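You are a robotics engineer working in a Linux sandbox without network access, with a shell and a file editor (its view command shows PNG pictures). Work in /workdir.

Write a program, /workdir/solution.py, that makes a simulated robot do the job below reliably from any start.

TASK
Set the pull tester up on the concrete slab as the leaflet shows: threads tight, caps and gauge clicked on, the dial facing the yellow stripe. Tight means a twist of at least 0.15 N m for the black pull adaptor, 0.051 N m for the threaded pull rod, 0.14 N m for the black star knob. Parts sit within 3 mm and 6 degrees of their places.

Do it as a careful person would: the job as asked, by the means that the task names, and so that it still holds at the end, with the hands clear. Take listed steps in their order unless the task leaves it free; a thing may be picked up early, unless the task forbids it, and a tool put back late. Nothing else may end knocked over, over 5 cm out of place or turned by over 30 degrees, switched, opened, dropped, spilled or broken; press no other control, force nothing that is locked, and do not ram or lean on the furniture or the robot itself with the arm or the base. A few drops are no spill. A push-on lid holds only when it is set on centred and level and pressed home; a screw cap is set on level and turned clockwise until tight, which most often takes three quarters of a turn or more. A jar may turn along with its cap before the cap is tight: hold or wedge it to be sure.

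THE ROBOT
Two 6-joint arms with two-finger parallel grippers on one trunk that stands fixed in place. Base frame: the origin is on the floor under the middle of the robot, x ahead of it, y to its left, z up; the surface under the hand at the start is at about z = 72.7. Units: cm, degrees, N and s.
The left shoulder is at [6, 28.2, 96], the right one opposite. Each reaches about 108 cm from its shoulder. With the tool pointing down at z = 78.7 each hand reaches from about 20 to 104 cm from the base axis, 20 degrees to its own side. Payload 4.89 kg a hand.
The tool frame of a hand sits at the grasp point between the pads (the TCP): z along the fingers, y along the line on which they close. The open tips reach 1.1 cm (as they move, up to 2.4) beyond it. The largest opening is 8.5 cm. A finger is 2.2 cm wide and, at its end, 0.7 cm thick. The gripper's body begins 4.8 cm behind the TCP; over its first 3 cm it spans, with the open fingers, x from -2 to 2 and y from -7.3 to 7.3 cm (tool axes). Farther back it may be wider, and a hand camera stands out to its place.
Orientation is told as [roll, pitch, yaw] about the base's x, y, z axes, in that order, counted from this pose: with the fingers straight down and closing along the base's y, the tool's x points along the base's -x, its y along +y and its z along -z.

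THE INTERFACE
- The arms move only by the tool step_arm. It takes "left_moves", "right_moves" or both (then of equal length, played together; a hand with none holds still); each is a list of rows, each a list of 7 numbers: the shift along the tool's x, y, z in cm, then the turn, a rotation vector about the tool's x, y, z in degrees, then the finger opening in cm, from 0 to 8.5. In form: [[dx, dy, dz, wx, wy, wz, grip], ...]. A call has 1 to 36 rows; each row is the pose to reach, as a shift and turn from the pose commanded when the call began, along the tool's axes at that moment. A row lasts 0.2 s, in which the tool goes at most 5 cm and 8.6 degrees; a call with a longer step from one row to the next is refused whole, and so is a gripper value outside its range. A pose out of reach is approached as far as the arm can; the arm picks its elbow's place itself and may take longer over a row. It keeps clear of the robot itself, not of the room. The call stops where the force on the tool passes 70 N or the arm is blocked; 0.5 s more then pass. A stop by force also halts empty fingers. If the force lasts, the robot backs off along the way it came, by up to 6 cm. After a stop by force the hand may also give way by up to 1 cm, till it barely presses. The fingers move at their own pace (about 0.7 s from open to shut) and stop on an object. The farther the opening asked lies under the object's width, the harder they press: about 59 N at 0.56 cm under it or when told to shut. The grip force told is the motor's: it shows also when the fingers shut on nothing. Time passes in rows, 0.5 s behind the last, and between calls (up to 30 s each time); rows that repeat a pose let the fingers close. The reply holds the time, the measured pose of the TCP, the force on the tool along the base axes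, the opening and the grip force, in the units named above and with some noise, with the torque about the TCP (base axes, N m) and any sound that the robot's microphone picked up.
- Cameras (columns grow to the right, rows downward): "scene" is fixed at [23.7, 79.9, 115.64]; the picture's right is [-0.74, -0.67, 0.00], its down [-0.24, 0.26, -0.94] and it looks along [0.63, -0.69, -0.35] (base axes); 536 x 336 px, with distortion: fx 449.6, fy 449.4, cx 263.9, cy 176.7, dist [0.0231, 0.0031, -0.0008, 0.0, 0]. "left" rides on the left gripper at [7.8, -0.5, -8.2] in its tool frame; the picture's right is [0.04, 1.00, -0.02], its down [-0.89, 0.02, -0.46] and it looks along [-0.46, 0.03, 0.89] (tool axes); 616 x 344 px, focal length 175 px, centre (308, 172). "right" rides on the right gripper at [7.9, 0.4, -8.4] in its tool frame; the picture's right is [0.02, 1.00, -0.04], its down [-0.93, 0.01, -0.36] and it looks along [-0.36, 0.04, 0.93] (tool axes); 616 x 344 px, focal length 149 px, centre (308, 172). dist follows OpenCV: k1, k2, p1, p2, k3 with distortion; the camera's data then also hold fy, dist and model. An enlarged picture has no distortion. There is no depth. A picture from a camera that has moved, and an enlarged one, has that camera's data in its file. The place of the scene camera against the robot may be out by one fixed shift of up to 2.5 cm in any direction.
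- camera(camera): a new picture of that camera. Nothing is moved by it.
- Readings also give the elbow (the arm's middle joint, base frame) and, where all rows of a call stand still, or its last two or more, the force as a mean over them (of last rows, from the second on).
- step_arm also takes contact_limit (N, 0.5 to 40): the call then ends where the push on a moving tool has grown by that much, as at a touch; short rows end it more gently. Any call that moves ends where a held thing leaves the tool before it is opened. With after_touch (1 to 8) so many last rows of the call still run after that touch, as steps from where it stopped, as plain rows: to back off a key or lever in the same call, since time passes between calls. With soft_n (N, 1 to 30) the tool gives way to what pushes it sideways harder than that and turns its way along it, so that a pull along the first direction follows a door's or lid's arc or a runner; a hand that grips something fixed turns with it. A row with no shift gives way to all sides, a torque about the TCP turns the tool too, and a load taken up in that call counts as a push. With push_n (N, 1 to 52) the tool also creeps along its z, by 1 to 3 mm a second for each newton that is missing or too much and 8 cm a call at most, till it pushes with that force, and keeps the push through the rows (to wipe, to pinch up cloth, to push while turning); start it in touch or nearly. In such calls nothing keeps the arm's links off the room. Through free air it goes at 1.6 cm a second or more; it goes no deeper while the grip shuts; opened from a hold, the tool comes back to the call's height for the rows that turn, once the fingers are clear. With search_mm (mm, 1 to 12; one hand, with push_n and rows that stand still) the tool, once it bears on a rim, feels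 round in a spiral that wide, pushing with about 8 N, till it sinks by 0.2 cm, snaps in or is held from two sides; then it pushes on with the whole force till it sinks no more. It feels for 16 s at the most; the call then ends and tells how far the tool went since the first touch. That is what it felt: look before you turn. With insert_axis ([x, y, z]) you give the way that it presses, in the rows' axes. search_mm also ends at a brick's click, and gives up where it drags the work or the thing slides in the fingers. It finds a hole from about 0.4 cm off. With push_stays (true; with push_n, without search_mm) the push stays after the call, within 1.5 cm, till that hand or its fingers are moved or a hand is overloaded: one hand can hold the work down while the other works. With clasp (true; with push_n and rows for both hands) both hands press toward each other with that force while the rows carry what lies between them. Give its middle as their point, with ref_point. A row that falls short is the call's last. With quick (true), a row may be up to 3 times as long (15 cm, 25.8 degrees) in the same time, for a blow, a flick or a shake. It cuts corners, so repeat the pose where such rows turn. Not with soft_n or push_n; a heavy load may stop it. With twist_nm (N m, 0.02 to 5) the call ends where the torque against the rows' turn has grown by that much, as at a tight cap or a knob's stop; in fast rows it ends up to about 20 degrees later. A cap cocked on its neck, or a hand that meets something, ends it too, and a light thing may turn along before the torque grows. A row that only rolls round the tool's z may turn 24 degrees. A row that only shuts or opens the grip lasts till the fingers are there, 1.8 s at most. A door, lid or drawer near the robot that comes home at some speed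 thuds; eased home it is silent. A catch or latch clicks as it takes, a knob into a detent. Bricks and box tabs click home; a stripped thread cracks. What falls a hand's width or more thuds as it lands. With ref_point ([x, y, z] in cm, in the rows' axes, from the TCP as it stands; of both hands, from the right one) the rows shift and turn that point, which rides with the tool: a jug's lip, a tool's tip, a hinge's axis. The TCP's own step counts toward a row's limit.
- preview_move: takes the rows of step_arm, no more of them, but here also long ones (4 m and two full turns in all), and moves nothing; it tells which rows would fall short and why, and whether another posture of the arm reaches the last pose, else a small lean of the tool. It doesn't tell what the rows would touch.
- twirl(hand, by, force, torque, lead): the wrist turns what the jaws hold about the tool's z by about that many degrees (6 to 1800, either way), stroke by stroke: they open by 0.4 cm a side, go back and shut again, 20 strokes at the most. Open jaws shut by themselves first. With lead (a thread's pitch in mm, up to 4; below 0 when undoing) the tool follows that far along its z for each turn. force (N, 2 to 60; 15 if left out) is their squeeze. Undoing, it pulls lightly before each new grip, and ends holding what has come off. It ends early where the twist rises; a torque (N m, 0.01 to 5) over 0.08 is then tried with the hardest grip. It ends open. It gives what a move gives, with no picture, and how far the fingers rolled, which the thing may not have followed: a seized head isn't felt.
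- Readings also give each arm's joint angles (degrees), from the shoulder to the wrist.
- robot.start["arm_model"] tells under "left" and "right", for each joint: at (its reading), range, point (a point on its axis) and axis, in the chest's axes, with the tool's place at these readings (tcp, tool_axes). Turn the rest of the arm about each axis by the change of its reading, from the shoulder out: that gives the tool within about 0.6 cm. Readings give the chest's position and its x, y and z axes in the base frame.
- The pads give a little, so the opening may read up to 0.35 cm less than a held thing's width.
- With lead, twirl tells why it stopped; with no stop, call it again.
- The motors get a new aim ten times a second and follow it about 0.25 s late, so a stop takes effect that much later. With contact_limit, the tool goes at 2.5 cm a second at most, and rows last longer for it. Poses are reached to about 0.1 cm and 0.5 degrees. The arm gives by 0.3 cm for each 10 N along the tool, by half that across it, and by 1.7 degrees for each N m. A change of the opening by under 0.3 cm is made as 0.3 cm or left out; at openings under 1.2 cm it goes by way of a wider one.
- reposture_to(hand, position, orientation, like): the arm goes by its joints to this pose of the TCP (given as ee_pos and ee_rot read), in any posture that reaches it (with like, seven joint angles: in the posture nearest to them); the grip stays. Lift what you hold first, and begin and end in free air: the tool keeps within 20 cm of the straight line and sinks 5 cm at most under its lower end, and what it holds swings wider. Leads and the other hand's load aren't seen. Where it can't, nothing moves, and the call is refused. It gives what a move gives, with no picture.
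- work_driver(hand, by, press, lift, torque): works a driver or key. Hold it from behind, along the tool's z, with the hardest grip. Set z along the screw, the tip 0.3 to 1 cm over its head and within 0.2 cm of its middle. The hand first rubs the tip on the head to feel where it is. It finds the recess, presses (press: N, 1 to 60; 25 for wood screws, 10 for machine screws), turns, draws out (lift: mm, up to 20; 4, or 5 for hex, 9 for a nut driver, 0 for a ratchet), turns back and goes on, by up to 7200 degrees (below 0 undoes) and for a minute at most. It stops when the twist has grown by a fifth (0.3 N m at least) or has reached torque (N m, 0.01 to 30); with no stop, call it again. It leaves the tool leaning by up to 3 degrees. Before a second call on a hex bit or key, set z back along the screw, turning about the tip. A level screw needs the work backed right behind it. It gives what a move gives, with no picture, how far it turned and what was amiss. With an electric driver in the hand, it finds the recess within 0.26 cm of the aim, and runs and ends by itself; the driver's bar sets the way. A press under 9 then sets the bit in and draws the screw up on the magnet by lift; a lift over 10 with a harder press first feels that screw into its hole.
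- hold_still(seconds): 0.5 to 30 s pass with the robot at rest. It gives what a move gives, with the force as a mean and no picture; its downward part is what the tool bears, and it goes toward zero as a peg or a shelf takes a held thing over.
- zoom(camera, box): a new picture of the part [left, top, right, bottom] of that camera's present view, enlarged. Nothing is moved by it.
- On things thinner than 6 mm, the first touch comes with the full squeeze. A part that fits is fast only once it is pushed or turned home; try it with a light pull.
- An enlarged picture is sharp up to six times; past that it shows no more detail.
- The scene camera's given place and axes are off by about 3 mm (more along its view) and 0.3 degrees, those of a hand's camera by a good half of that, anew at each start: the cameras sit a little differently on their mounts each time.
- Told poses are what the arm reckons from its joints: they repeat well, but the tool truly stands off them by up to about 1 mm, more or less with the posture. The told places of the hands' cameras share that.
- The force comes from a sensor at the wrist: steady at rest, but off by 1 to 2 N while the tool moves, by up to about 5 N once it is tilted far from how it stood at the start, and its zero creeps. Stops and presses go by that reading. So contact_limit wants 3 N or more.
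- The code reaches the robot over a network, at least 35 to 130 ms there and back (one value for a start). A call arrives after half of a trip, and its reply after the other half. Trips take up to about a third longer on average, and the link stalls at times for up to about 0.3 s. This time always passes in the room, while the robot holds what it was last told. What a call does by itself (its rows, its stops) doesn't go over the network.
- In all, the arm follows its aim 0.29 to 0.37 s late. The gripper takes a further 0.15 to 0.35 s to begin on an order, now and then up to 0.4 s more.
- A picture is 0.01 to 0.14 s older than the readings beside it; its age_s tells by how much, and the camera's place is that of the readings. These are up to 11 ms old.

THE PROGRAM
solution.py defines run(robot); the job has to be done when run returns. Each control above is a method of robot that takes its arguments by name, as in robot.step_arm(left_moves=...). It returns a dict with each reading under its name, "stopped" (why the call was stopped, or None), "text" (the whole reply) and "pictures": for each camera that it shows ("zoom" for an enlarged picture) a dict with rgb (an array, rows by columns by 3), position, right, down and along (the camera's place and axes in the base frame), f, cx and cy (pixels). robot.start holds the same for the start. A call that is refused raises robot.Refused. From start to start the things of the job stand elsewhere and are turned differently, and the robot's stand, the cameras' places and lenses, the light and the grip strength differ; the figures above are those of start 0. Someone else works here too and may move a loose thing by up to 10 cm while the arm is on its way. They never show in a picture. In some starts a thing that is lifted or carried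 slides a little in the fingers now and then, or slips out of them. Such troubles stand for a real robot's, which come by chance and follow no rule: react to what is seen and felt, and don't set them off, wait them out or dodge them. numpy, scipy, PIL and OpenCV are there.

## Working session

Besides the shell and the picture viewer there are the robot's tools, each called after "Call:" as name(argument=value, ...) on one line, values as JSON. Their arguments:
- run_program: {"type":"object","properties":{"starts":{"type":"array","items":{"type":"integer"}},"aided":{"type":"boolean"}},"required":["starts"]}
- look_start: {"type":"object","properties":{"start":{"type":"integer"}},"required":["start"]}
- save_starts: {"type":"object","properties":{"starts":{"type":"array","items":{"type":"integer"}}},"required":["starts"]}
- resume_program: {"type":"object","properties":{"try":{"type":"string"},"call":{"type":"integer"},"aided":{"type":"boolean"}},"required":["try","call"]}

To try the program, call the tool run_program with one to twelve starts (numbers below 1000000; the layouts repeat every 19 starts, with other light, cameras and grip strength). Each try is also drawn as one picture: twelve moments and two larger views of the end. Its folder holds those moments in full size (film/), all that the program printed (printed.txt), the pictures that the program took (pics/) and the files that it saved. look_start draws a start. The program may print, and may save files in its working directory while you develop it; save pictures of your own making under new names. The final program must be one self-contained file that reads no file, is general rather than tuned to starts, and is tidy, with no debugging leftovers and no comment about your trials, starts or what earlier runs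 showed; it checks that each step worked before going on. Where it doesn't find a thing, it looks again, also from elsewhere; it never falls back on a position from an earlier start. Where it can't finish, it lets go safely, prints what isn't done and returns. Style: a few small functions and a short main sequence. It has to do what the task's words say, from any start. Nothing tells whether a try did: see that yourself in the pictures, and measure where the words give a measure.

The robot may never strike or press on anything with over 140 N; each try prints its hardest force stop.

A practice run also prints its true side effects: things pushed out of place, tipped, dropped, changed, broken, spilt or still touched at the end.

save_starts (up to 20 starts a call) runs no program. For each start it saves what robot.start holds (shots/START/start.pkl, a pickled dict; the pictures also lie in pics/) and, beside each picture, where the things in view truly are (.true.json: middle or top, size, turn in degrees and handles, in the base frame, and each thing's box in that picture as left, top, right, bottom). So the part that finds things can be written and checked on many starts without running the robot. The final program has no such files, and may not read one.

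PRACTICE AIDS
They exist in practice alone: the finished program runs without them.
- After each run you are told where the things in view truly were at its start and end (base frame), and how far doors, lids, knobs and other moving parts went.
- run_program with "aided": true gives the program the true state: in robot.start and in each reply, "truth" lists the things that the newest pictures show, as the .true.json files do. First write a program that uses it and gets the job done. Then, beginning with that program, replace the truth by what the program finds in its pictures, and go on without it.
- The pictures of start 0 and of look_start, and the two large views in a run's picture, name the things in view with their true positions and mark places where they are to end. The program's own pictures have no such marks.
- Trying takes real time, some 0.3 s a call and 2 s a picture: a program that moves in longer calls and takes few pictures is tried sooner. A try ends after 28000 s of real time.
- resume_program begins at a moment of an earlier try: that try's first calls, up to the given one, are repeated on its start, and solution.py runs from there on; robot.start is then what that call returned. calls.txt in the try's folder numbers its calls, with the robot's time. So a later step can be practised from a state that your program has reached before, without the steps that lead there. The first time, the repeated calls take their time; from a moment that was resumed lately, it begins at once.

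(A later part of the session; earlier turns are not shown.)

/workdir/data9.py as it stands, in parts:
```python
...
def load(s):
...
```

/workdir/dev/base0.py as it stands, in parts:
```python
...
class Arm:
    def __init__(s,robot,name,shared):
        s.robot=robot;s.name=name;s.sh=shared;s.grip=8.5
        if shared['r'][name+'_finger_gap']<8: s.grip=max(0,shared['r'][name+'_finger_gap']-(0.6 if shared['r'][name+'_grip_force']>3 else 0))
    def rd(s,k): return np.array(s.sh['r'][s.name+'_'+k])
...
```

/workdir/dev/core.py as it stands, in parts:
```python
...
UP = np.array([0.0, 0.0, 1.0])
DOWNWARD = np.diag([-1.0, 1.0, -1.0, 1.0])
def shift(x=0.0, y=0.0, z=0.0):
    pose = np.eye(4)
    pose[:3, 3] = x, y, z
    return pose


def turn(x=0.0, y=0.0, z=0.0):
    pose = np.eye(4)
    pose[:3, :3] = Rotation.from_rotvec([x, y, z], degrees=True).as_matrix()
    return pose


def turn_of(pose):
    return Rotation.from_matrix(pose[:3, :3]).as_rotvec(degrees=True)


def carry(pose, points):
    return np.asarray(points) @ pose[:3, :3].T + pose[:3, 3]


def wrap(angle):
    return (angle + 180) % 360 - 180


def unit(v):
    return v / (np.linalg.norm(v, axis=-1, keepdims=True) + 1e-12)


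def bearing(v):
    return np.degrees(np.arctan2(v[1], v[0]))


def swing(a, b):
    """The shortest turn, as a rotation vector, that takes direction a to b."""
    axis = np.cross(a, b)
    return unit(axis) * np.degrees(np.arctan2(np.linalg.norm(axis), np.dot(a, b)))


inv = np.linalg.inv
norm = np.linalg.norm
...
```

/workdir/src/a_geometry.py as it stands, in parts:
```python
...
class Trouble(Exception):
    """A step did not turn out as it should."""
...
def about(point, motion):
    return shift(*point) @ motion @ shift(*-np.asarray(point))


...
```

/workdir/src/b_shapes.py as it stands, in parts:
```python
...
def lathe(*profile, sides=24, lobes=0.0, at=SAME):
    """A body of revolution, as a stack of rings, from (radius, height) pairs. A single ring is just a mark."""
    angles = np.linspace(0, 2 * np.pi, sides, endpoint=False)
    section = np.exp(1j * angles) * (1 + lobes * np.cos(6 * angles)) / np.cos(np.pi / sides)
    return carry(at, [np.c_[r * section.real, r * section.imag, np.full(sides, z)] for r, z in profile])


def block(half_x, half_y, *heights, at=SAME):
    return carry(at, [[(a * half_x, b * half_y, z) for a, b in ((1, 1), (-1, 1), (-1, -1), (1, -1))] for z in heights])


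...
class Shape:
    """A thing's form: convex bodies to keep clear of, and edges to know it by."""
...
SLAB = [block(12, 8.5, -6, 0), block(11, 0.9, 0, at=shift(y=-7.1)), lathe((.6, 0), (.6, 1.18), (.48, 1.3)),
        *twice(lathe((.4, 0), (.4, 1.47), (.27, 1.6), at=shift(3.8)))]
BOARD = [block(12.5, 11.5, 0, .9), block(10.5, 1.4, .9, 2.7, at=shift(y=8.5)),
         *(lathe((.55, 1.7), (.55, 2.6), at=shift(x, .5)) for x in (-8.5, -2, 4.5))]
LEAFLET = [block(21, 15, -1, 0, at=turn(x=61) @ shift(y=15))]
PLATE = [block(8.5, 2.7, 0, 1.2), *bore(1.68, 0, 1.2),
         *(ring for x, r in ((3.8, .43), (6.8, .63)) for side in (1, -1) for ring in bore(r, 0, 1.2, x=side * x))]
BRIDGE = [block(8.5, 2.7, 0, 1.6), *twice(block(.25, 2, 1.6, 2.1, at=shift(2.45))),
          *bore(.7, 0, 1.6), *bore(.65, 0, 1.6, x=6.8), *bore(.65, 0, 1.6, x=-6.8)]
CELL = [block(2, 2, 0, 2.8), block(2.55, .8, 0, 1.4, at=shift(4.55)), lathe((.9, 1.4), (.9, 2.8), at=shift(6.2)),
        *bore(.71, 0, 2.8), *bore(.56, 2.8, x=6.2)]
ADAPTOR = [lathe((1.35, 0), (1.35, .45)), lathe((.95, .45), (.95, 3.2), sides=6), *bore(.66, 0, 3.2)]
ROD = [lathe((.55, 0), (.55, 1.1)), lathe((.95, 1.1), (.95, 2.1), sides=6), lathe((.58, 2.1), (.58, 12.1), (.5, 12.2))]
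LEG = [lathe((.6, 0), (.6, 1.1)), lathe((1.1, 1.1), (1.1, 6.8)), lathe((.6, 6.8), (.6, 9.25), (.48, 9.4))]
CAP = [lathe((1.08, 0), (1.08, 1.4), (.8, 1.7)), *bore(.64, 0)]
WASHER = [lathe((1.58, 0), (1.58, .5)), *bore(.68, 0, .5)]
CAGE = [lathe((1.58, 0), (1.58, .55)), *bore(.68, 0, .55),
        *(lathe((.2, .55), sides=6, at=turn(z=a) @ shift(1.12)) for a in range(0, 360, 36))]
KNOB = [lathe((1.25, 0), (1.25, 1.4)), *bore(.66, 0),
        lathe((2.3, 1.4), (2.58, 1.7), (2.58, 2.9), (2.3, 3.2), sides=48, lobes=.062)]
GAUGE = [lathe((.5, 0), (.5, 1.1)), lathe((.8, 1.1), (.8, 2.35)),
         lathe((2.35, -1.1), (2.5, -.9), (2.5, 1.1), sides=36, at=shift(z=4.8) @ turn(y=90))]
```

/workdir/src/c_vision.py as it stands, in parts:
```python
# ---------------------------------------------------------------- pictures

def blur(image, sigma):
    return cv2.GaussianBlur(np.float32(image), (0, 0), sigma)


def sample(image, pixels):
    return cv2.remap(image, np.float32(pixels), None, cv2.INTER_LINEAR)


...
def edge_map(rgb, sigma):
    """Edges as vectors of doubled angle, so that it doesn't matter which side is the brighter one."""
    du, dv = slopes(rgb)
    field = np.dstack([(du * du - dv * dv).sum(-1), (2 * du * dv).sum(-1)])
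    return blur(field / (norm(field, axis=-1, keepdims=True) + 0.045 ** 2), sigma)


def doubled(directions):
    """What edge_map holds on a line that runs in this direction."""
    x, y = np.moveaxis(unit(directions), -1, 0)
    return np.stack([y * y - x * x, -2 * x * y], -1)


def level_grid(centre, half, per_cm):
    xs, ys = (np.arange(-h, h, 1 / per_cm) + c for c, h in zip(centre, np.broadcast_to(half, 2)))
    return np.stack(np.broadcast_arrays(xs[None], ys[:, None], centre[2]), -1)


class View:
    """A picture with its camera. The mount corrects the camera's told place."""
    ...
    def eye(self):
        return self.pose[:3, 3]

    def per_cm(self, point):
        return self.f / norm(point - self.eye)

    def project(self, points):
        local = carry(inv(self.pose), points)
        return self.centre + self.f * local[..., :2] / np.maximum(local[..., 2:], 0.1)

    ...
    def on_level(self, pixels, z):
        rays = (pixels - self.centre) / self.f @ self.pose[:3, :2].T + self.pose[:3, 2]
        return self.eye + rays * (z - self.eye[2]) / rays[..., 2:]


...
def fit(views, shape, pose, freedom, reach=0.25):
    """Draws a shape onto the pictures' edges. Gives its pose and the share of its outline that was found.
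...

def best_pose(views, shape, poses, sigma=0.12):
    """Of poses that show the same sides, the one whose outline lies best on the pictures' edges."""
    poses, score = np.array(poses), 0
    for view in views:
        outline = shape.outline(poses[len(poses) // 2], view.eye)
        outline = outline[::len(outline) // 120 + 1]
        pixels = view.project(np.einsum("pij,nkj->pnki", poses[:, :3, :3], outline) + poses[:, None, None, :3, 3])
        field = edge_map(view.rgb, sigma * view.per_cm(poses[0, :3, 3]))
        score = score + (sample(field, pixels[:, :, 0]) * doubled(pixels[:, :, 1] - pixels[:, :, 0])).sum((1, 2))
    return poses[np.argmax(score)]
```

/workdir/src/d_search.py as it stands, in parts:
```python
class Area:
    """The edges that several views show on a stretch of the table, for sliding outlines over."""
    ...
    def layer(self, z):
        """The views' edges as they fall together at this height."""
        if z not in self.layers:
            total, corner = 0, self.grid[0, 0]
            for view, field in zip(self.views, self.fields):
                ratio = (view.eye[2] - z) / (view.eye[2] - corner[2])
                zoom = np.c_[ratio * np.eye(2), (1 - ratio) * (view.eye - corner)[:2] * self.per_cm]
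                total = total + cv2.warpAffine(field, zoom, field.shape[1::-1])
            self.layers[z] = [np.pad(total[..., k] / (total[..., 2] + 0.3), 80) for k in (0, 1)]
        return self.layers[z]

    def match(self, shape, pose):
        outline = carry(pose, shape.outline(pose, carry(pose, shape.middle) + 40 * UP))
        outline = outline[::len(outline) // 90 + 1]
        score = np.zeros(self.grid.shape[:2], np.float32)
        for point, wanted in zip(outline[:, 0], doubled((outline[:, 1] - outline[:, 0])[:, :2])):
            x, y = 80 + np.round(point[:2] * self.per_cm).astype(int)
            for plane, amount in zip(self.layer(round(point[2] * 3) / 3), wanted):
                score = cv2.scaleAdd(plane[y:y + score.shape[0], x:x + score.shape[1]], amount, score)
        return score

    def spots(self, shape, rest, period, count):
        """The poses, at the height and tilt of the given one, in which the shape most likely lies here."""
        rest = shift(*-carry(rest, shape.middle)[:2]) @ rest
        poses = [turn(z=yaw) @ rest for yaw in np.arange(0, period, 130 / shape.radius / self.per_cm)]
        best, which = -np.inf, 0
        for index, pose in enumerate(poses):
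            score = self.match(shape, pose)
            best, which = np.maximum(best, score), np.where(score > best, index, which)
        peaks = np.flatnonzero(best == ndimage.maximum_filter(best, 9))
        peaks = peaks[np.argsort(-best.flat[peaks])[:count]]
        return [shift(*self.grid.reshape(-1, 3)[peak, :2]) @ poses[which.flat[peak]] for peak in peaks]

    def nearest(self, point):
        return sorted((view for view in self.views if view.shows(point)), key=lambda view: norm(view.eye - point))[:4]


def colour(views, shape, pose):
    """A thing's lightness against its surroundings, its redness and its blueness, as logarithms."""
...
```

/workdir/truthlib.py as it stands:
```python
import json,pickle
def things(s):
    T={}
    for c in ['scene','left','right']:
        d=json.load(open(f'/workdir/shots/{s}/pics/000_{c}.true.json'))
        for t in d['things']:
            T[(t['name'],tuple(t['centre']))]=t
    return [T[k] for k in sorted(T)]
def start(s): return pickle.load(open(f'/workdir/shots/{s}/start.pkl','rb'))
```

```bash
cd /workdir && python3 - <<'EOF'
import re
def sub(f,a,b):
    s=open(f).read(); assert s.count(a)==1,(f,a,s.count(a)); open(f,'w').write(s.replace(a,b))
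f='src/b_shapes.py'
sub(f,"lathe((1.1, 1.1), (1.1, 6.8)), lathe((.6, 6.8),","lathe((1.1, 1.1), (1.1, 6.9)), lathe((.6, 6.9),")
sub(f,"""GAUGE = [lathe((.5, 0), (.5, 1.1)), lathe((.8, 1.1), (.8, 2.35)),
         lathe((2.35, -1.1), (2.5, -.9), (2.5, 1.1), sides=36, at=shift(z=4.8) @ turn(y=90))]
""","""GAUGE = [lathe((.5, -4.8), (.5, -3.7)), lathe((.8, -3.7), (.8, -2.45)),
         lathe((2.35, -1.1), (2.5, -.9), (2.5, 1.1), sides=36, at=turn(y=90))]

PEGS = [(x, .5, 1.7) for x in (-8.5, -2, 4.5)]
RACK = [(x, 8.5, 1.6) for x in (-9, -3.5, 2)]
BLACK, STEEL, BRASS = (-.8, .05, -.05), (.25, .05, -.08), (.15, .22, -.45)
RED, BLUE = (-.5, 1, 0), (-.5, -.3, .3)


@dataclass
class Kind:
    bodies: list
    colour: tuple
    period: int         # the turn about its axis after which it looks and grips the same
    grips: list         # where the pads may close on it: x, z, the turn about its axis, its width there
    rests: list         # how it may lie: turns about x and y, from upright to upside down
    mouth: float        # how far over its seat it first meets what it goes on
    play: float = 0.3   # how far over its seat it may be when it is let go
    spin: int = 15      # the turn about its axis after which it fits its seat again
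    holders: tuple = ()  # its places on the parts board
    twist: float = 0.0  # N m to screw it down with
    clicks: bool = False


FLAT, SIDE, OVER = (0, 0), (0, 90), (0, 180)
KINDS = {
    "foot plate": Kind(PLATE, STEEL, 180, [(0, .6, 0, 5.4), (4, .6, 0, 5.4)], [FLAT], 1.6, spin=180),
    "adaptor": Kind(ADAPTOR, BLACK, 60, [(0, 2.2, 0, 1.9)], [FLAT, (0, 97), OVER], 1.3, 1.5, twist=0.25),
    "pull rod": Kind(ROD, STEEL, 15, [(0, 10.3, 0, 1.2), (0, 6.5, 0, 1.2)], [(0, 92)], 1.1, 1.4, holders=RACK,
                     twist=0.11),
    "leg": Kind(LEG, STEEL, 15, [(0, 5.4, 0, 2.2)], [SIDE], 1.1, holders=RACK),
    "bridge": Kind(BRIDGE, RED, 180, [(3.5, .8, 0, 5.4), (6, .8, 0, 5.4)], [FLAT, SIDE, OVER], 7.3, spin=180),
    "cap": Kind(CAP, BLACK, 15, [(0, .8, 0, 2.2)], [FLAT, SIDE, OVER], .9, .5, clicks=True),
    "load cell": Kind(CELL, BLUE, 360, [(0, 1.6, 0, 4)], [FLAT, (0, -90), OVER], 5.7, spin=360),
    "washer": Kind(WASHER, STEEL, 15, [(0, .25, 0, 3.2)], [FLAT], 2.9, 1.0, holders=PEGS),
    "ball cage": Kind(CAGE, BRASS, 36, [(0, .25, 0, 3.2)], [FLAT], 2.4, 1.0, holders=PEGS),
    "star knob": Kind(KNOB, BLACK, 60, [(0, 2.3, 0, 4.75)], [FLAT, (0, 38), SIDE, OVER], 1.3, 1.5, twist=0.22),
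    "gauge": Kind(GAUGE, STEEL, 360, [(0, -.3, 0, 5)], [SIDE, (0, -90)], 1.1, .5, clicks=True),
}
SEATS = [("foot plate", 0, 0, 0), ("adaptor", 0, 0, 0), ("pull rod", 0, 0, 2.1), ("leg", -6.8, 0, .1),
         ("leg", 6.8, 0, .1), ("bridge", 0, 0, 7), ("cap", -6.8, 0, 8.6), ("cap", 6.8, 0, 8.6),
         ("load cell", 0, 0, 8.6), ("washer", 0, 0, 11.4), ("ball cage", 0, 0, 11.9), ("washer", 0, 0, 12.5),
         ("star knob", 0, 0, 13), ("gauge", 0, -6.2, 15.1)]
FACING_STRIPE = ("load cell", "gauge")


@dataclass(eq=False)
class Thing:
    shape: Shape
    pose: np.ndarray = None
    name: str = ""
    kind: Kind = None
    seat: np.ndarray = None  # in the slab's axes

    @property
    def middle(self):
        return carry(self.pose, self.shape.middle)


class Room:
    \"\"\"The space that some things take up.\"\"\"

    def __init__(self, things):
        hulls = [hull @ inv(thing.pose) for thing in things if thing.pose is not None for hull in thing.shape.hulls]
        self.planes = np.float32(np.vstack(hulls).T)
        self.firsts = np.cumsum([0] + [len(hull) for hull in hulls[:-1]])

    def gaps(self, points, radii=0.0):
        heights = np.float32(points) @ self.planes[:3] + self.planes[3]
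        return np.maximum.reduceat(heights, self.firsts, axis=1).min(1) - radii

    def top(self, x, y):
        column = np.linspace((x, y, 70), (x, y, 100), 1201)
        return column[self.gaps(column) < 0.012, 2].max()
""")
f='src/c_vision.py'
s=open(f).read(); s=s[:s.index('def best_pose')]+'''def best_pose(views, outline, poses):
    """The pose in which an outline lies best on the pictures' edges."""
    poses, outline, score = np.array(poses), outline[::len(outline) // 250 + 1], 0
    for view in views:
        pixels = view.project(np.einsum("pij,nkj->pnki", poses[:, :3, :3], outline) + poses[:, None, None, :3, 3])
        field = edge_map(view.rgb, 0.1 * view.per_cm(poses[0, :3, 3]))
        score = score + (sample(field, pixels[:, :, 0]) * doubled(pixels[:, :, 1] - pixels[:, :, 0])).sum((1, 2))
    return poses[np.argmax(score)]


'''; open(f,'w').write(s)
f='src/d_search.py'
sub(f,"""        rest = shift(*-carry(rest, shape.middle)[:2]) @ rest
        poses = [turn(z=yaw) @ rest for yaw in np.arange(0, period, 130 / shape.radius / self.per_cm)]
""","""        step = 130 / self.per_cm / norm(carry(rest, shape.points)[:, :2], axis=1).max()
        poses = [turn(z=yaw) @ rest for yaw in np.arange(0, period, step)]
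""")
sub(f,"0.3), 80) for","0.3), 90) for"); sub(f,"x, y = 80 +","x, y = 90 +")
sub(f,"        return score\n","        return score / len(outline)\n")
EOF
cat > src/e_calib.py <<'EOF'
# ---------------------------------------------------------------- how a hand's camera truly sits

def speckles(view, grid):
    grey = np.log(sample(view.rgb, view.project(grid)).mean(-1) + 8)
    spots = blur(grey, 1.2) - blur(grey, 4)
    plain = ndimage.maximum_filter(blur(abs(spots), 5), 9) < 0.05
    return np.clip(spots, -0.1, 0.1) * plain


def match_speckles(one, other, centre):
    """The pixels in which two views show the same patches of the concrete."""
    grid = level_grid(centre, 8, 30)
    first, second, pairs = speckles(one, grid), speckles(other, grid), []
    for i, j in product(range(30, 420, 30), repeat=2):
        patch = first[i:i + 45, j:j + 45]
        if np.mean(patch == 0) < 0.1:
            score = cv2.matchTemplate(second[i - 30:i + 75, j - 30:j + 75], patch, cv2.TM_CCOEFF_NORMED)
            if score.max() > 0.65:
                y, x = np.array(ndimage.center_of_mass(np.maximum(score - 0.8 * score.max(), 0))) / 30 - 1
                pairs.append(grid[i + 22, j + 22] + [(0, 0, 0), (x, y, 0)])
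    pairs = np.reshape(pairs, (-1, 2, 3))
    return one, one.project(pairs[:, 0]), other, other.project(pairs[:, 1])


def solve_mount(views, centre):
    """The correction of the camera's place under which all views agree on the slab's top."""
    def misfit(x):
        for view in views:
            view.pose = view.told @ shift(*x[:3]) @ turn(*x[3:])
        gaps = [(u.on_level(a, centre[2]) - v.on_level(b, centre[2]))[:, :2] for u, a, v, b in matches]
        return np.r_[np.concatenate(gaps).ravel(), x * 0.03]

    x = np.zeros(6)
    for spread in (0.05, 0.01):
        matches = [match_speckles(views[k], views[k - 1], centre) for k in range(len(views))]
        x = optimize.least_squares(misfit, x, loss="cauchy", f_scale=spread).x
        misfit(x)
    return shift(*x[:3]) @ turn(*x[3:])


EOF
cat > src/f_hand.py <<'EOF'
# ---------------------------------------------------------------- a hand and its arm

STILL = [[0.0] * 6]
HIGH = 107.0
UPPER_ARM, FOREARM, WRIST_SIDE, WRIST_LINK, TOOL_LENGTH = 42.5, 39.2, 13.3, 10.0, 24.2


def tip(gap):
    """How far the fingertips reach beyond the TCP at this opening."""
    return np.sqrt(5.715 ** 2 - (gap / 2 - 0.59) ** 2) - 3.33


class Hand:
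    def __init__(self, robot, name):
        self.robot, self.name, self.side = robot, name, 1 if name == "left" else -1
        self.base = np.array([6.0, 42.0 * self.side, 96.0])
        self.home = shift(42, 33 * self.side, 110) @ DOWNWARD
        self.reply, self.opening, self.sounds = robot.start, 8.5, ""
        self.mount, self.slab, self.load = SAME, None, np.zeros((0, 3))
        self.lens = View(robot.start["pictures"][name])
        self.lens.pose = inv(self.pose) @ self.lens.pose

    def read(self, key):
        return np.array(self.reply[f"{self.name}_{key}"])

    @property
    def pose(self):
        roll, pitch, yaw = self.read("ee_rot")
        return shift(*self.read("ee_pos")) @ turn(z=yaw) @ turn(y=pitch) @ turn(x=roll) @ DOWNWARD

    def posture(self, pose):
        """For a pose of the tool: the wrist's three corners, from the tool to the forearm, and the tool's roll."""
        x, _, z, tcp = pose[:3].T
        wrist = tcp - TOOL_LENGTH * z
        out = wrist - self.base
        heading = np.arctan2(out[1], out[0]) + self.side * np.arcsin(min(1, WRIST_SIDE / norm(out[:2])))
        across = np.array([-np.sin(heading), np.cos(heading), 0])
        ahead = unit(np.cross(z, across))
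        knuckle = wrist - WRIST_LINK * ahead
        corners = np.array([wrist, knuckle, knuckle + WRIST_SIDE * self.side * across])
        return corners, np.degrees(np.arctan2(-ahead @ pose[:3, 1], -ahead @ x))

    def reaches(self, pose):
        corners, roll = self.posture(pose)
        return 22 < norm(corners[2] - self.base) < 80.6 and corners[2, 0] > 20 and abs(roll) < 163

    def within_reach(self, pose, lean=0.0):
        """The pose, drawn back toward the shoulder and leant outward as far as the arm needs it."""
        out = unit((pose[:3, 3] - self.base) * (1, 1, 0))
        steps = (shift(*-out * k / 2) @ about(pose[:3, 3], turn(*np.cross(out, UP) * k * lean)) @ pose
                 for k in sorted(range(-30, 70), key=abs))
        return next(filter(self.reaches, steps), pose)

    def spheres(self, pose, opening):
        """Middles and radii of balls that wrap the fingers (their ends first), gripper, camera and forearm."""
        half, end, lens = opening / 2, tip(opening), self.lens.eye
        fingers = [(.55, half + .35, end - .42, .55)] + [(.55, half + .75, end - z, .9) for z in (1.4, 2.5, 3.6)]
        balls = [(x * a, y * b, z, r) for x, y, z, r in fingers for a in (1, -1) for b in (1, -1)]
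        links = [(half + 1.7, end - 5.2, 1.7), (3.2 + .6 * half, -4, 1.6), (4.6 + .2 * half, -5.8, 2.4), (2, -6.8, 2.1)]
        balls += [(0, y * b, z, r) for y, z, r in links for b in (1, -1)]
        balls += [(x, 0, -5.6, 1) for x in (-1.2, 0, 1.2)] + [(0, 0, z, 4.5) for z in (-10.8, -15, -19.5)]
        balls += [(*lens + (.6, 0, -1.2), 3.4), (5, 0, -12, 2.5)]
        balls, corners = np.array(balls), self.posture(pose)[0]
        line = corners[2] - self.base
        along = min(UPPER_ARM, (line @ line + UPPER_ARM ** 2 - FOREARM ** 2) / (2 * norm(line)))
        upward = unit(UP - unit(line) * unit(line)[2])
        elbow = self.base + along * unit(line) + np.sqrt(UPPER_ARM ** 2 - along ** 2) * upward
        arm = np.vstack([corners[:2], (corners[:2] + corners[1:]) / 2, np.linspace(corners[2], elbow, 9)])
        return np.vstack([carry(pose, balls[:, :3]), arm]), np.r_[balls[:, 3], np.full(len(arm), 5.3)]

    def call(self, control, **arguments):
        self.reply = control(**arguments)
        self.sounds += "".join(line for line in self.reply["text"].splitlines() if line.startswith("heard"))
        stopped = self.reply["stopped"] or ""
        if "left the tool" in stopped:
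            raise Trouble("it slipped out of the fingers")
        return stopped

    def step(self, rows, **options):
        rows = [[*map(float, row), float(self.opening)] for row in rows]
        return self.call(self.robot.step_arm, **{self.name + "_moves": rows}, **options)

    def grip(self, opening):
        self.opening = opening
        self.step(STILL * 3)
        return self.read("finger_gap")

    def push(self, force, rows, **options):
        """Pushes straight down, however the tool leans."""
        return self.step(STILL * rows, push_n=force, insert_axis=[float(v) for v in -self.pose[2, :3]], **options)

    def path(self, start, goal, pace):
        """Poses along a straight line, the tool rolling the way that its joint allows."""
        ends = []
        for pose in (start, goal):
            lean, roll = swing(-UP, pose[:3, 2]), self.posture(pose)[1]
            yaw = bearing(-(inv(turn(*lean)) @ pose)[:3, 0])
            ends.append(np.r_[pose[:3, 3], lean, roll + wrap(yaw - roll)])
        way = ends[1] - ends[0]
        count = int(max(norm(way[:3]) / pace, (norm(way[3:6]) + abs(way[6])) / 8)) + 1
        return [shift(*v[:3]) @ turn(*v[3:6]) @ turn(z=v[6]) @ DOWNWARD for v in np.linspace(*ends, count + 1)[1:]]

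    def move(self, goal, pace=4.5, **options):
        """Goes straight to the goal. Only a move that is to end at a touch may be stopped; it tells if it was."""
        start = self.pose
        poses = self.path(start, goal, pace) + [goal]
        for first in range(0, len(poses), 20):
            steps = [inv(start) @ pose for pose in poses[first:first + 20]]
            if self.step([[*s[:3, 3], *turn_of(s)] for s in steps], **options):
                if options:
                    return True
                raise Trouble(f"the {self.name} arm was stopped on its way")
            start = start @ steps[-1]
        return False

    def zoom(self, box):
        picture = self.robot.zoom(camera=self.name, box=[float(v) for v in box])["pictures"]["zoom"]
        return View(picture, self.mount)

    def look(self, point, radius):
        local, size = carry(inv(self.pose), point), self.lens.size
        half = np.clip(radius * self.lens.f / carry(inv(self.lens.pose), local)[2] / size[1], 1 / 12, 0.5) * size
        middle = np.clip(self.lens.project(local), half, size - half)
        return self.zoom([*(middle - half), *(middle + half)])


EOF
cat > src/g_bench.py <<'EOF'
# ---------------------------------------------------------------- the bench, and getting about on it

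class Bench:
    """What is known of the workplace."""

    def __init__(self, robot):
        self.hands = [Hand(robot, "left"), Hand(robot, "right")]
        self.busy = None
        self.size, self.slab, self.board = 1.0, None, None
        self.fixtures, self.parts, self.ground = [], [], None

    @property
    def table(self):
        return self.slab.pose[2, 3] - 6 * self.size

    def room(self, *without):
        return Room([thing for thing in self.fixtures + self.parts if thing not in without])

    def seated(self, part):
        """Whether a part stands on its seat, though maybe not yet screwed or pressed down."""
        if part.pose is None:
            return False
        off = inv(self.slab.pose @ part.seat) @ part.pose
        return norm(off[:2, 3]) < 0.45 and off[2, 2] > 0.99 and -0.3 < off[2, 3] < part.kind.play * self.size + 0.1


def at_height(pose, z):
    return shift(z=z - pose[2, 3]) @ pose


def route(hand, goal, room):
    """Up, across and down again, as low as the hand and its load stay clear of things."""
    def least_gap(start, end):
        return min(min(room.gaps(*hand.spheres(pose, hand.opening)).min(),
                       room.gaps(carry(pose, hand.load)).min(initial=9)) for pose in hand.path(start, end, 1.5))

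    for rise in range(0, 30, 2):
        z = max(hand.pose[2, 3], goal[2, 3]) + rise
        over_start, over_goal = (hand.within_reach(at_height(pose, z)) for pose in (hand.pose, goal))
        if z >= HIGH or least_gap(over_start, over_goal) > 1.8:
            break
    return over_start, over_goal, goal


def travel(bench, hand, goal, *without):
    """Takes a hand to a pose in free air, once the other hand is out of its way."""
    if bench.busy not in (None, hand):
        travel(bench, bench.busy, bench.busy.home)
    bench.busy = hand
    *corners, goal = route(hand, goal, bench.room(*without))
    for corner in corners:
        if norm(corner - hand.pose) > 0.2 and norm(corner - goal) > 0.01:
            hand.move(corner)
    hand.move(goal)
    if norm(hand.pose - goal) > 0.6:
        raise Trouble(f"the {hand.name} hand fell short of its goal")


# ---------------------------------------------------------------- finding things

ON_LEVEL = np.array([.3, .3, 0, 0, 0, 3, 0])
ANYHOW = np.array([.3, .3, .3, 3, 3, 3, 0])
UNSIZED = np.array([1, 1, 0, 0, 0, 4, .04])


def survey(hand):
    """Pictures of the hand's half of the table, from high above."""
    views = []
    for x, y in zip((38, 56, 74, 92, 92, 74, 56, 38), [33] * 4 + [11] * 4):
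        hand.move(hand.within_reach(shift(x, y * hand.side, HIGH) @ DOWNWARD, lean=1))
        views.append(hand.zoom(np.tile(hand.lens.size, 2) * (.21, 0, .79, .58)))
    hand.move(hand.home)
    return views


def find_fixture(area, bodies, sizes, rests, period):
    """The pose and size in which a large thing best matches the pictures, and how well."""
    found = []
    for size, rest in product(sizes, rests):
        shape = Shape(bodies, size)
        for pose in area.spots(shape, rest, period, 2):
            views = area.nearest(pose[:3, 3])
            if views:
                pose, quality = fit(views, shape, pose, UNSIZED + np.eye(7)[2] * (len(rests) > 1), reach=0.8)
                grown = norm(pose[:3, 0])
                found.append((pose @ np.diag([1 / grown] * 3 + [1]), size * grown, quality))
    return max(found, key=lambda entry: entry[2], default=(None, 1, 0))


def measure_slab(bench, hand):
    """Feels the slab's height, corrects the hand's camera on its speckles, and measures it with that camera."""
    slab = bench.slab.pose
    spot = min(carry(slab, list(product((-8, 8), (-4, 4), [0]))), key=lambda point: norm(point - hand.base))
    touch = shift(*spot + tip(0) * UP) @ DOWNWARD
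    hand.opening = 0
    travel(bench, hand, shift(z=1.5) @ touch)
    if not hand.move(shift(z=-1.2) @ touch, pace=0.15, contact_limit=3.5):
        raise Trouble("the slab isn't where it seemed to be")
    slab = at_height(slab, hand.pose[2, 3] - tip(0))
    hand.move(shift(z=7) @ touch)
    hand.opening, centre, views = 8.5, slab[:3, 3], []
    for yaw, height, out in ((-100, 7, 3), (-10, 7, 0), (120, 7, 2), (60, 9, 8), (0, 14, 9)):
        pose = shift(*centre) @ turn(z=yaw - 15 * hand.side) @ shift(out, 0, height) @ DOWNWARD
        hand.move(hand.within_reach(pose, lean=1))
        views.append(hand.look(centre, 5.5))
    hand.mount = solve_mount(views, centre)
    pose = fit(views + [hand.look(centre, 14)], bench.slab.shape, slab, UNSIZED, reach=0.4)[0]
    grown = norm(pose[:3, 0])
    hand.slab = pose @ np.diag([1 / grown] * 3 + [1])
    return bench.size * grown


def find_slab(bench, views):
    area = Area(views, np.array([65, 3, 79]), (42, 36), per_cm=2)
    pose, bench.size, quality = find_fixture(area, SLAB, (.94, 1, 1.06), [shift(z=78), shift(z=79.7)], 360)
    if quality < 0.3:
        raise Trouble("the slab wasn't found")
    stripe = Shape(SLAB[1:2], bench.size)
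    pose = min(pose, pose @ turn(z=180), key=lambda way: colour(area.nearest(pose[:3, 3]), stripe, way)[2])
    bench.slab = Thing(Shape(SLAB, bench.size), pose)
    bench.fixtures = [bench.slab]


def find_surroundings(bench, views):
    """The table, the parts board, and the leaflet that stands behind the slab."""
    centre, level = np.r_[bench.slab.pose[:2, 3], bench.table], shift(z=bench.table)
    bench.fixtures.append(Thing(Shape([block(200, 200, -9, 0)]), level))
    pose = find_fixture(Area(views, centre, (35, 55), per_cm=3), BOARD, [bench.size], [level], 360)[0]
    bench.board = Thing(Shape(BOARD, bench.size), pose)
    area = Area(views, centre + (26, 15, 0), (20, 44), per_cm=3)
    pose, size, _ = find_fixture(area, LEAFLET, np.arange(.93, 1.08, .024), [level @ turn(z=-102)], 24)
    bench.fixtures += [bench.board, Thing(Shape(LEAFLET + LEAFLET_PROP, size * 1.04), pose)]


def resting(shape, rest, z):
    pose = turn(y=rest[1]) @ turn(x=rest[0])
    return shift(z=z - carry(pose, shape.points)[:, 2].min()) @ pose


def guesses(bench, area, part, rests, levels):
    """Poses in which a part might be: in a holder of the board, or lying on whatever is there."""
    for place in part.kind.holders:
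        yield bench.board.pose @ shift(*np.multiply(place, bench.size))
    floor = bench.room(part, *(other for other in bench.parts if not bench.seated(other)))
    for rest, level in product(rests, levels):
        period = part.kind.period if rest in (FLAT, OVER) else 360
        for pose in area.spots(part.shape, resting(part.shape, rest, level), period, 4):
            yield shift(z=floor.top(*carry(pose, part.shape.points.mean(0))[:2]) - level) @ pose


def judge(views, part, pose):
    """Refines a guess, and scores it by its edges and its colour."""
    shape = part.shape
    pose = fit(views, shape, pose, ON_LEVEL)[0]
    spins = [about(pose[:3, 3], turn(z=yaw)) @ pose for yaw in range(0, 360, 3)]
    pose, quality = fit(views, shape, best_pose(views, shape.outline(pose, pose[:3, 3] + 99 * UP), spins), ON_LEVEL)
    off_colour = abs(colour(views, shape, pose) - part.kind.colour) - (.55, .15, .15) - .3 * abs(part.kind.colour[1])
    return pose, quality - np.maximum(off_colour, 0).sum()


def search(bench, area, part, rests, levels):
    """Sets a part's pose to the best match that no other part has a claim on, or to None."""
    others = [other for other in bench.parts if other is not part and other.pose is not None]
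    part.pose, best = None, 0.36
    for pose in list(guesses(bench, area, part, rests, levels)):
        middle = carry(pose, part.shape.middle)
        views = area.nearest(middle)
        if views and all(norm(other.middle - middle) > 1.7 for other in others):
            pose, score = judge(views, part, pose)
            if score > best:
                part.pose, best = pose, score
    return best


def look_around(bench, part, point):
    """Seeks a part that was moved or has fallen, in any posture, in new pictures taken around a point."""
    hand = min(bench.hands, key=lambda hand: norm(hand.base - point))
    centre, views = np.r_[point[:2], bench.table], []
    hand.opening = 8.5
    for x, y in ((-3, -7), (11, -7), (11, 7), (-3, 7)):
        place = np.clip(centre[:2] + (x, y), (30, min(centre[1], -33)), 200)
        travel(bench, hand, hand.within_reach(shift(*place, HIGH) @ DOWNWARD, lean=1))
        views.append(hand.look(centre, 15))
    levels = bench.table + bench.size * np.array([0, .9, 6, 7.2])
    search(bench, Area(views, centre, (16, 22)), part, part.kind.rests, levels)


def take_stock(bench):
    """Finds the slab, its surroundings and the parts."""
    for hand in bench.hands:
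        hand.move(at_height(hand.pose, HIGH))
        hand.move(hand.home)
    surveys = [survey(hand) for hand in bench.hands]
    views = sum(surveys, [])
    find_slab(bench, views)
    bench.size = np.mean([measure_slab(bench, hand) for hand in reversed(bench.hands)])
    bench.slab.shape, bench.slab.pose = Shape(SLAB, bench.size), bench.busy.slab
    for hand, own in zip(bench.hands, surveys):
        for view in own:
            view.pose = view.told @ hand.mount
    find_surroundings(bench, views)
    area = Area(views, np.array([65, 0, bench.table]), (48, 66))
    for part in sorted(bench.parts, key=lambda part: -part.shape.radius):
        search(bench, area, part, [] if part.kind.holders else part.kind.rests[:1],
               [bench.table, bench.table + .9 * bench.size])
    places = np.array([part.middle[:2] for part in bench.parts if part.pose is not None])
    bench.ground = ConvexHull(places).equations
    beyond = Shape([block(100, 100, 0, 200)])
    bench.fixtures += [Thing(beyond, shift(100 + places[:, 0].max() + 18)),
                       Thing(beyond, shift(60, min(places[:, 1].min(), -33) - 119.5))]


EOF
sed -i 's/^LEAFLET = .*/LEAFLET = [block(21, 15, .3, at=turn(x=61) @ shift(y=15.3))]\nLEAFLET_PROP = [np.vstack([LEAFLET[0], block(21, 10, 0, at=shift(y=9.5))])]/' src/b_shapes.py
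cat > src/h_handle.py <<'EOF'
# ---------------------------------------------------------------- choosing a grip

SPARE = 1.6  # how much wider than a part the fingers open


@dataclass
class Plan:
    hand: Hand
    grasp: np.ndarray  # the tool's pose in the part's axes
    width: float
    goal: np.ndarray   # the part's pose at the end


def rise_over(part, pose, tool):
    """How far the tool has to rise for the fingertips to be clear above the part."""
    return max(2.5, carry(pose, part.shape.points)[:, 2].max() + 3.5 - tool[2, 3])


def strain(hand, tool, opening, room, rise):
    """How awkward a pose of the tool is: infinite where the arm can't take it or would touch something."""
    lean = np.degrees(np.arccos(np.clip(-tool[2, 2], -1, 1)))
    if lean > 68 or not (hand.reaches(tool) and hand.reaches(shift(z=rise) @ tool)):
        return np.inf
    gaps = room.gaps(*hand.spheres(tool @ shift(z=tip(opening - SPARE) - tip(opening)), opening))
    corners, roll = hand.posture(tool)
    cramped = 8 * max(0, 0.45 - gaps[4:].min()) + 4 * max(0, 2 - gaps[16:].min())
    return np.inf if gaps.min() < 0 else lean + abs(roll) / 20 + norm(corners[2] - hand.base) / 8 + cramped


def grasps(part, size):
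    """Ways to hold a part, each with its width and a cost: the tool's lean, and how shallow the grip is."""
    found = []
    for (rank, (x, z, yaw, width)), flip, tilt, depth in product(
            enumerate(part.kind.grips), (0, 180), range(-180, 180, 10), (1.4, .88, .65, .45, .25, .08)):
        grasp = (shift(x * size, 0, z * size) @ turn(z=yaw + flip) @ turn(y=tilt)
                 @ shift(z=tip(width * size) - depth * size) @ DOWNWARD)
        if flip == 0 or x or part.kind.period == 360:
            found.append((6 * rank - 12 * np.log(depth / 1.4), grasp, width * size))
    return found


def choose(bench, part, goals, room, play=0.0, mouth=1.0):
    """The easiest plan to take a part to one of the goals, or None."""
    def easiest(hand, poses, space, lift, least_rise):
        tools = [shift(z=lift) @ pose @ grasp for pose in poses]
        costs = [strain(hand, tool, width + SPARE, space, max(least_rise, rise_over(part, pose, tool)))
                 if tool[2, 2] < -0.37 else np.inf for pose, tool in zip(poses, tools)]
        return min(costs), poses[np.argmin(costs)]

    def lean(poses, grasp):
        return np.degrees(np.arccos(min(1, -(poses @ grasp)[:, 2, 2].min())))

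    starts = np.array([part.pose @ turn(z=spin) for spin in range(0, 360, part.kind.period)])
    goals, with_part, without = np.array(goals), Room(room + [part]), Room(room)
    options = [(cost + lean(starts, grasp) + lean(goals, grasp), cost, grasp, width)
               for cost, grasp, width in grasps(part, bench.size) if max(lean(starts, grasp), lean(goals, grasp)) < 68]
    best, plan = np.inf, None
    for (least, cost, grasp, width), hand in product(sorted(options, key=lambda option: option[0]), bench.hands):
        if least + 10 > best:
            break
        taking, start = easiest(hand, starts, with_part, 0, 0)
        taking += 25 * max(0, -(start @ grasp)[2, 0])
        if cost + taking < best:
            setting, goal = easiest(hand, goals, without, play, mouth + 1 - play)
            if cost + taking + setting < best:
                spin = inv(part.pose) @ start
                best, plan = cost + taking + setting, Plan(hand, spin @ grasp, width, goal @ inv(spin))
    return plan


def plan_seating(bench, part, room):
    kind = part.kind
    goals = [bench.slab.pose @ part.seat @ turn(z=spin) for spin in range(0, 360, kind.spin)]
    return choose(bench, part, goals, room, 0.8 * bench.size * (kind.holders is PEGS), kind.mouth * bench.size)


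def free_spots(bench, part):
    """Roomy places on the table among the parts, first those that both hands reach."""
    spots = level_grid([65, 0, bench.table], (45, 60), 0.5).reshape(-1, 3)
    spots = spots[(spots[:, :2] @ bench.ground[:, :2].T + bench.ground[:, 2]).max(1) < 0]
    things = [thing for thing in [bench.slab, *bench.fixtures[2:], *bench.parts] if thing is not part]
    gaps = Room(things).gaps(spots + 0.5 * UP)
    reach = [sum(hand.reaches(shift(*spot + 9 * UP) @ DOWNWARD) for hand in bench.hands) for spot in spots]
    worth = np.minimum(gaps, 11) + 4 * np.array(reach) - norm(spots - part.middle, axis=1) / 15
    worth[gaps < part.shape.radius + 1.5] = -np.inf
    for _ in range(3):
        if worth.max() > -np.inf:
            spot = spots[np.argmax(worth)]
            worth[norm(spots - spot, axis=1) < 15] = -np.inf
            yield spot


def plan_relay(bench, part, room):
    """A plan that sets a part down where it is easier to take, and nearer to upright if it has toppled."""
    rests = [resting(part.shape, rest, 0) for rest in part.kind.rests]
    for rest, spot in product(rests, list(free_spots(bench, part))):
        if rest[2, 2] > part.pose[2, 2] - 0.3:
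            plan = choose(bench, part, [shift(*spot) @ turn(z=yaw) @ rest for yaw in range(0, 360, 20)], room)
            if plan:
                return plan
    raise Trouble("neither hand has a way to take it")


# ---------------------------------------------------------------- taking a part and setting it down

def shows_dial(view, part):
    """Whether the gauge's face that is turned to the camera has the dial's black hub in it."""
    side = np.sign(carry(inv(part.pose), view.eye)[0])
    face = part.pose @ shift(side * part.shape.points[:, 0].max()) @ turn(y=90)
    grey = sample(view.rgb, view.project(carry(face, level_grid([0, 0, 0], 0.7, 20)))).mean(-1)
    return side, np.percentile(grey, 2) < 0.6 * np.median(grey)


def inspect(hand, part):
    """Measures a part's pose from close by."""
    view, shape = hand.look(part.middle, part.shape.radius + 1), part.shape
    pose, quality = fit([view], shape, part.pose, ON_LEVEL, reach=0.3)
    for margin, guess, freedom in ((.04, pose, ANYHOW * (1, 1, .02, 1, 1, 1, 0)),
                                   (.08, pose @ about(shape.middle, turn(x=180)), ON_LEVEL)):
        other, score = fit([view], shape, guess, freedom)
        if score > quality + margin:
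            pose, quality = other, score
    if quality < 0.33:
        raise Trouble("it isn't where it was")
    part.pose = pose
    if part.name == "gauge":
        side, dial = shows_dial(view, part)
        part.pose = pose if dial == (side > 0) else pose @ turn(z=180)
    return quality


def view_in_hand(hand, part, held):
    view = hand.look(carry(hand.pose @ held, part.shape.middle), part.shape.radius + 1.2)
    view.pose = inv(hand.pose) @ view.pose
    return view


def take(bench, part, plan):
    """Grips a part and lifts it clear. Gives its pose in the tool's axes, as reckoned and as the camera sees it."""
    hand, expected = plan.hand, part.pose
    hand.opening = plan.width + SPARE
    hover = shift(z=rise_over(part, part.pose, part.pose @ plan.grasp))
    travel(bench, hand, hover @ part.pose @ plan.grasp)
    inspect(hand, part)
    if norm(part.pose - expected) > 0.6:
        return None
    tool = part.pose @ plan.grasp
    hand.move(hover @ tool)
    if hand.move(tool, pace=0.4, contact_limit=6) and hand.pose[2, 3] - tool[2, 3] > 0.2:
        raise Trouble("something is in the fingers' way")
    if not -0.4 < hand.grip(0) - plan.width < 0.16 * plan.width + 0.1:
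        hand.grip(plan.width + SPARE)
        raise Trouble("the fingers didn't close on it")
    off = inv(hand.pose) @ tool
    held = shift(off[0, 3], 0, off[2, 3]) @ turn(y=turn_of(off)[1]) @ inv(plan.grasp)
    seen = fit([view_in_hand(hand, part, held)], part.shape, held, ANYHOW / 30, reach=0.12)[0]
    hand.load = carry(held, part.shape.points[::8])
    hand.move(hover @ tool, pace=0.7)
    return held, seen


def slide_in_hand(hand, part, seen):
    """How a held part has slid and tipped between the pads since it was seen, in the tool's axes."""
    view, shape = view_in_hand(hand, part, seen), part.shape
    down = unit(-hand.pose[2, :3] * (1, 0, 1))
    slides = [shift(*down * far) @ about(UP, turn(y=tipped)) @ seen
              for far in np.arange(-0.3, 1.6, 0.07) for tipped in np.arange(-30, 31, 1.5)]
    pose = best_pose([view], shape.outline(seen, view.eye), slides)
    pose, quality = fit([view], shape, pose, np.array([.01, .01, .1, .1, 1, .1, 0]), reach=0.12)
    stayed = fit([view], shape, seen, ANYHOW / 300, reach=0.05)[1]
    if max(quality, stayed) < 0.2:
        raise Trouble("it isn't in the fingers as it was")
    return pose @ inv(seen) if quality > stayed + 0.06 else SAME


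def lower(hand, goal, play, centre):
    """Lowers a held part, feeling for the opening wherever it meets a rim. Tells if it got down to the goal."""
    for _ in range(3):
        hand.move(shift(z=-0.4) @ goal, pace=0.2, contact_limit=3.5)
        before = hand.pose[2, 3]
        if before - goal[2, 3] < play and not centre:
            return True
        if not hand.push(8, 3, search_mm=4):
            return False
        if hand.pose[2, 3] - goal[2, 3] < play:
            return True
        goal = at_height(hand.pose, goal[2, 3])
    return False


def release(hand, part):
    """Lets go of a part and draws the fingers up off it."""
    hand.grip(min(8.5, hand.read("finger_gap") + SPARE))
    hand.load = hand.load[:0]
    hand.move(hand.within_reach(shift(z=rise_over(part, part.pose, hand.pose)) @ hand.pose), pace=1.5)


def shift_part(bench, part, plan, to_seat):
    """Takes a part to its seat, or to a place on the table. The hand still holds it at the end."""
    hand, kind, goal = plan.hand, part.kind, plan.goal
    taken = take(bench, part, plan)
    if taken is None:
        return False
    held, seen = taken
    mouth, play = (kind.mouth * bench.size, kind.play * bench.size) if to_seat else (0.5, 1.5)
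    if to_seat:
        goal = hand.slab @ inv(bench.slab.pose) @ goal
    travel(bench, hand, hand.within_reach(shift(z=mouth + 2.2) @ goal @ inv(held)), part)
    for _ in range(3):
        now = slide_in_hand(hand, part, seen) @ held
        hand.move(shift(z=mouth + 0.5) @ goal @ inv(now), pace=1)
        if lower(hand, goal @ inv(now), play, centre=to_seat and kind.twist):
            part.pose = hand.pose @ now
            return True
        hand.move(hand.within_reach(at_height(hand.pose, (goal @ inv(now))[2, 3] + mouth + 1.5)), pace=0.7)
    raise Trouble("it doesn't go onto its seat")


EOF
cat > src/i_job.py <<'EOF'
# ---------------------------------------------------------------- making parts fast

def come_over(bench, part, tools, opening):
    """Brings the hand that can best take one of these upright poses to just above the part. Gives both."""
    room = bench.room(part)
    options = [(strain(hand, tool, opening, room, rise_over(part, part.pose, tool) - 1) + 8 * (hand is not bench.busy),
                hand, tool) for hand in bench.hands for tool in tools]
    cost, hand, tool = min(options, key=lambda option: option[0])
    if cost == np.inf:
        raise Trouble("neither hand reaches it from above")
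    tool = hand.slab @ inv(bench.slab.pose) @ tool
    hand.opening = opening
    travel(bench, hand, shift(z=rise_over(part, part.pose, tool) - 1) @ tool)
    return hand, tool


def on_axis(bench, part):
    """A seated part's pose, trued up to its seat's axis."""
    seat = bench.slab.pose @ part.seat
    return shift(*seat[:2, 3], part.pose[2, 3]) @ turn(z=bearing(part.pose[:3, 0]))


def screw_down(bench, part):
    """Turns a part clockwise until the twist has risen to what makes it tight."""
    hand, kind = bench.busy, part.kind
    if len(hand.load) and (hand.pose[2, 2] > -0.9997 or norm((hand.pose - part.pose)[:2, 3]) > 0.15):
        release(hand, part)
    if not len(hand.load):
        _, z, _, width = np.multiply(kind.grips[0], bench.size)
        grasp = shift(z=z + tip(width) - 0.65 * bench.size) @ DOWNWARD
        tools = [on_axis(bench, part) @ turn(z=spin) @ grasp for spin in range(0, 360, kind.period)]
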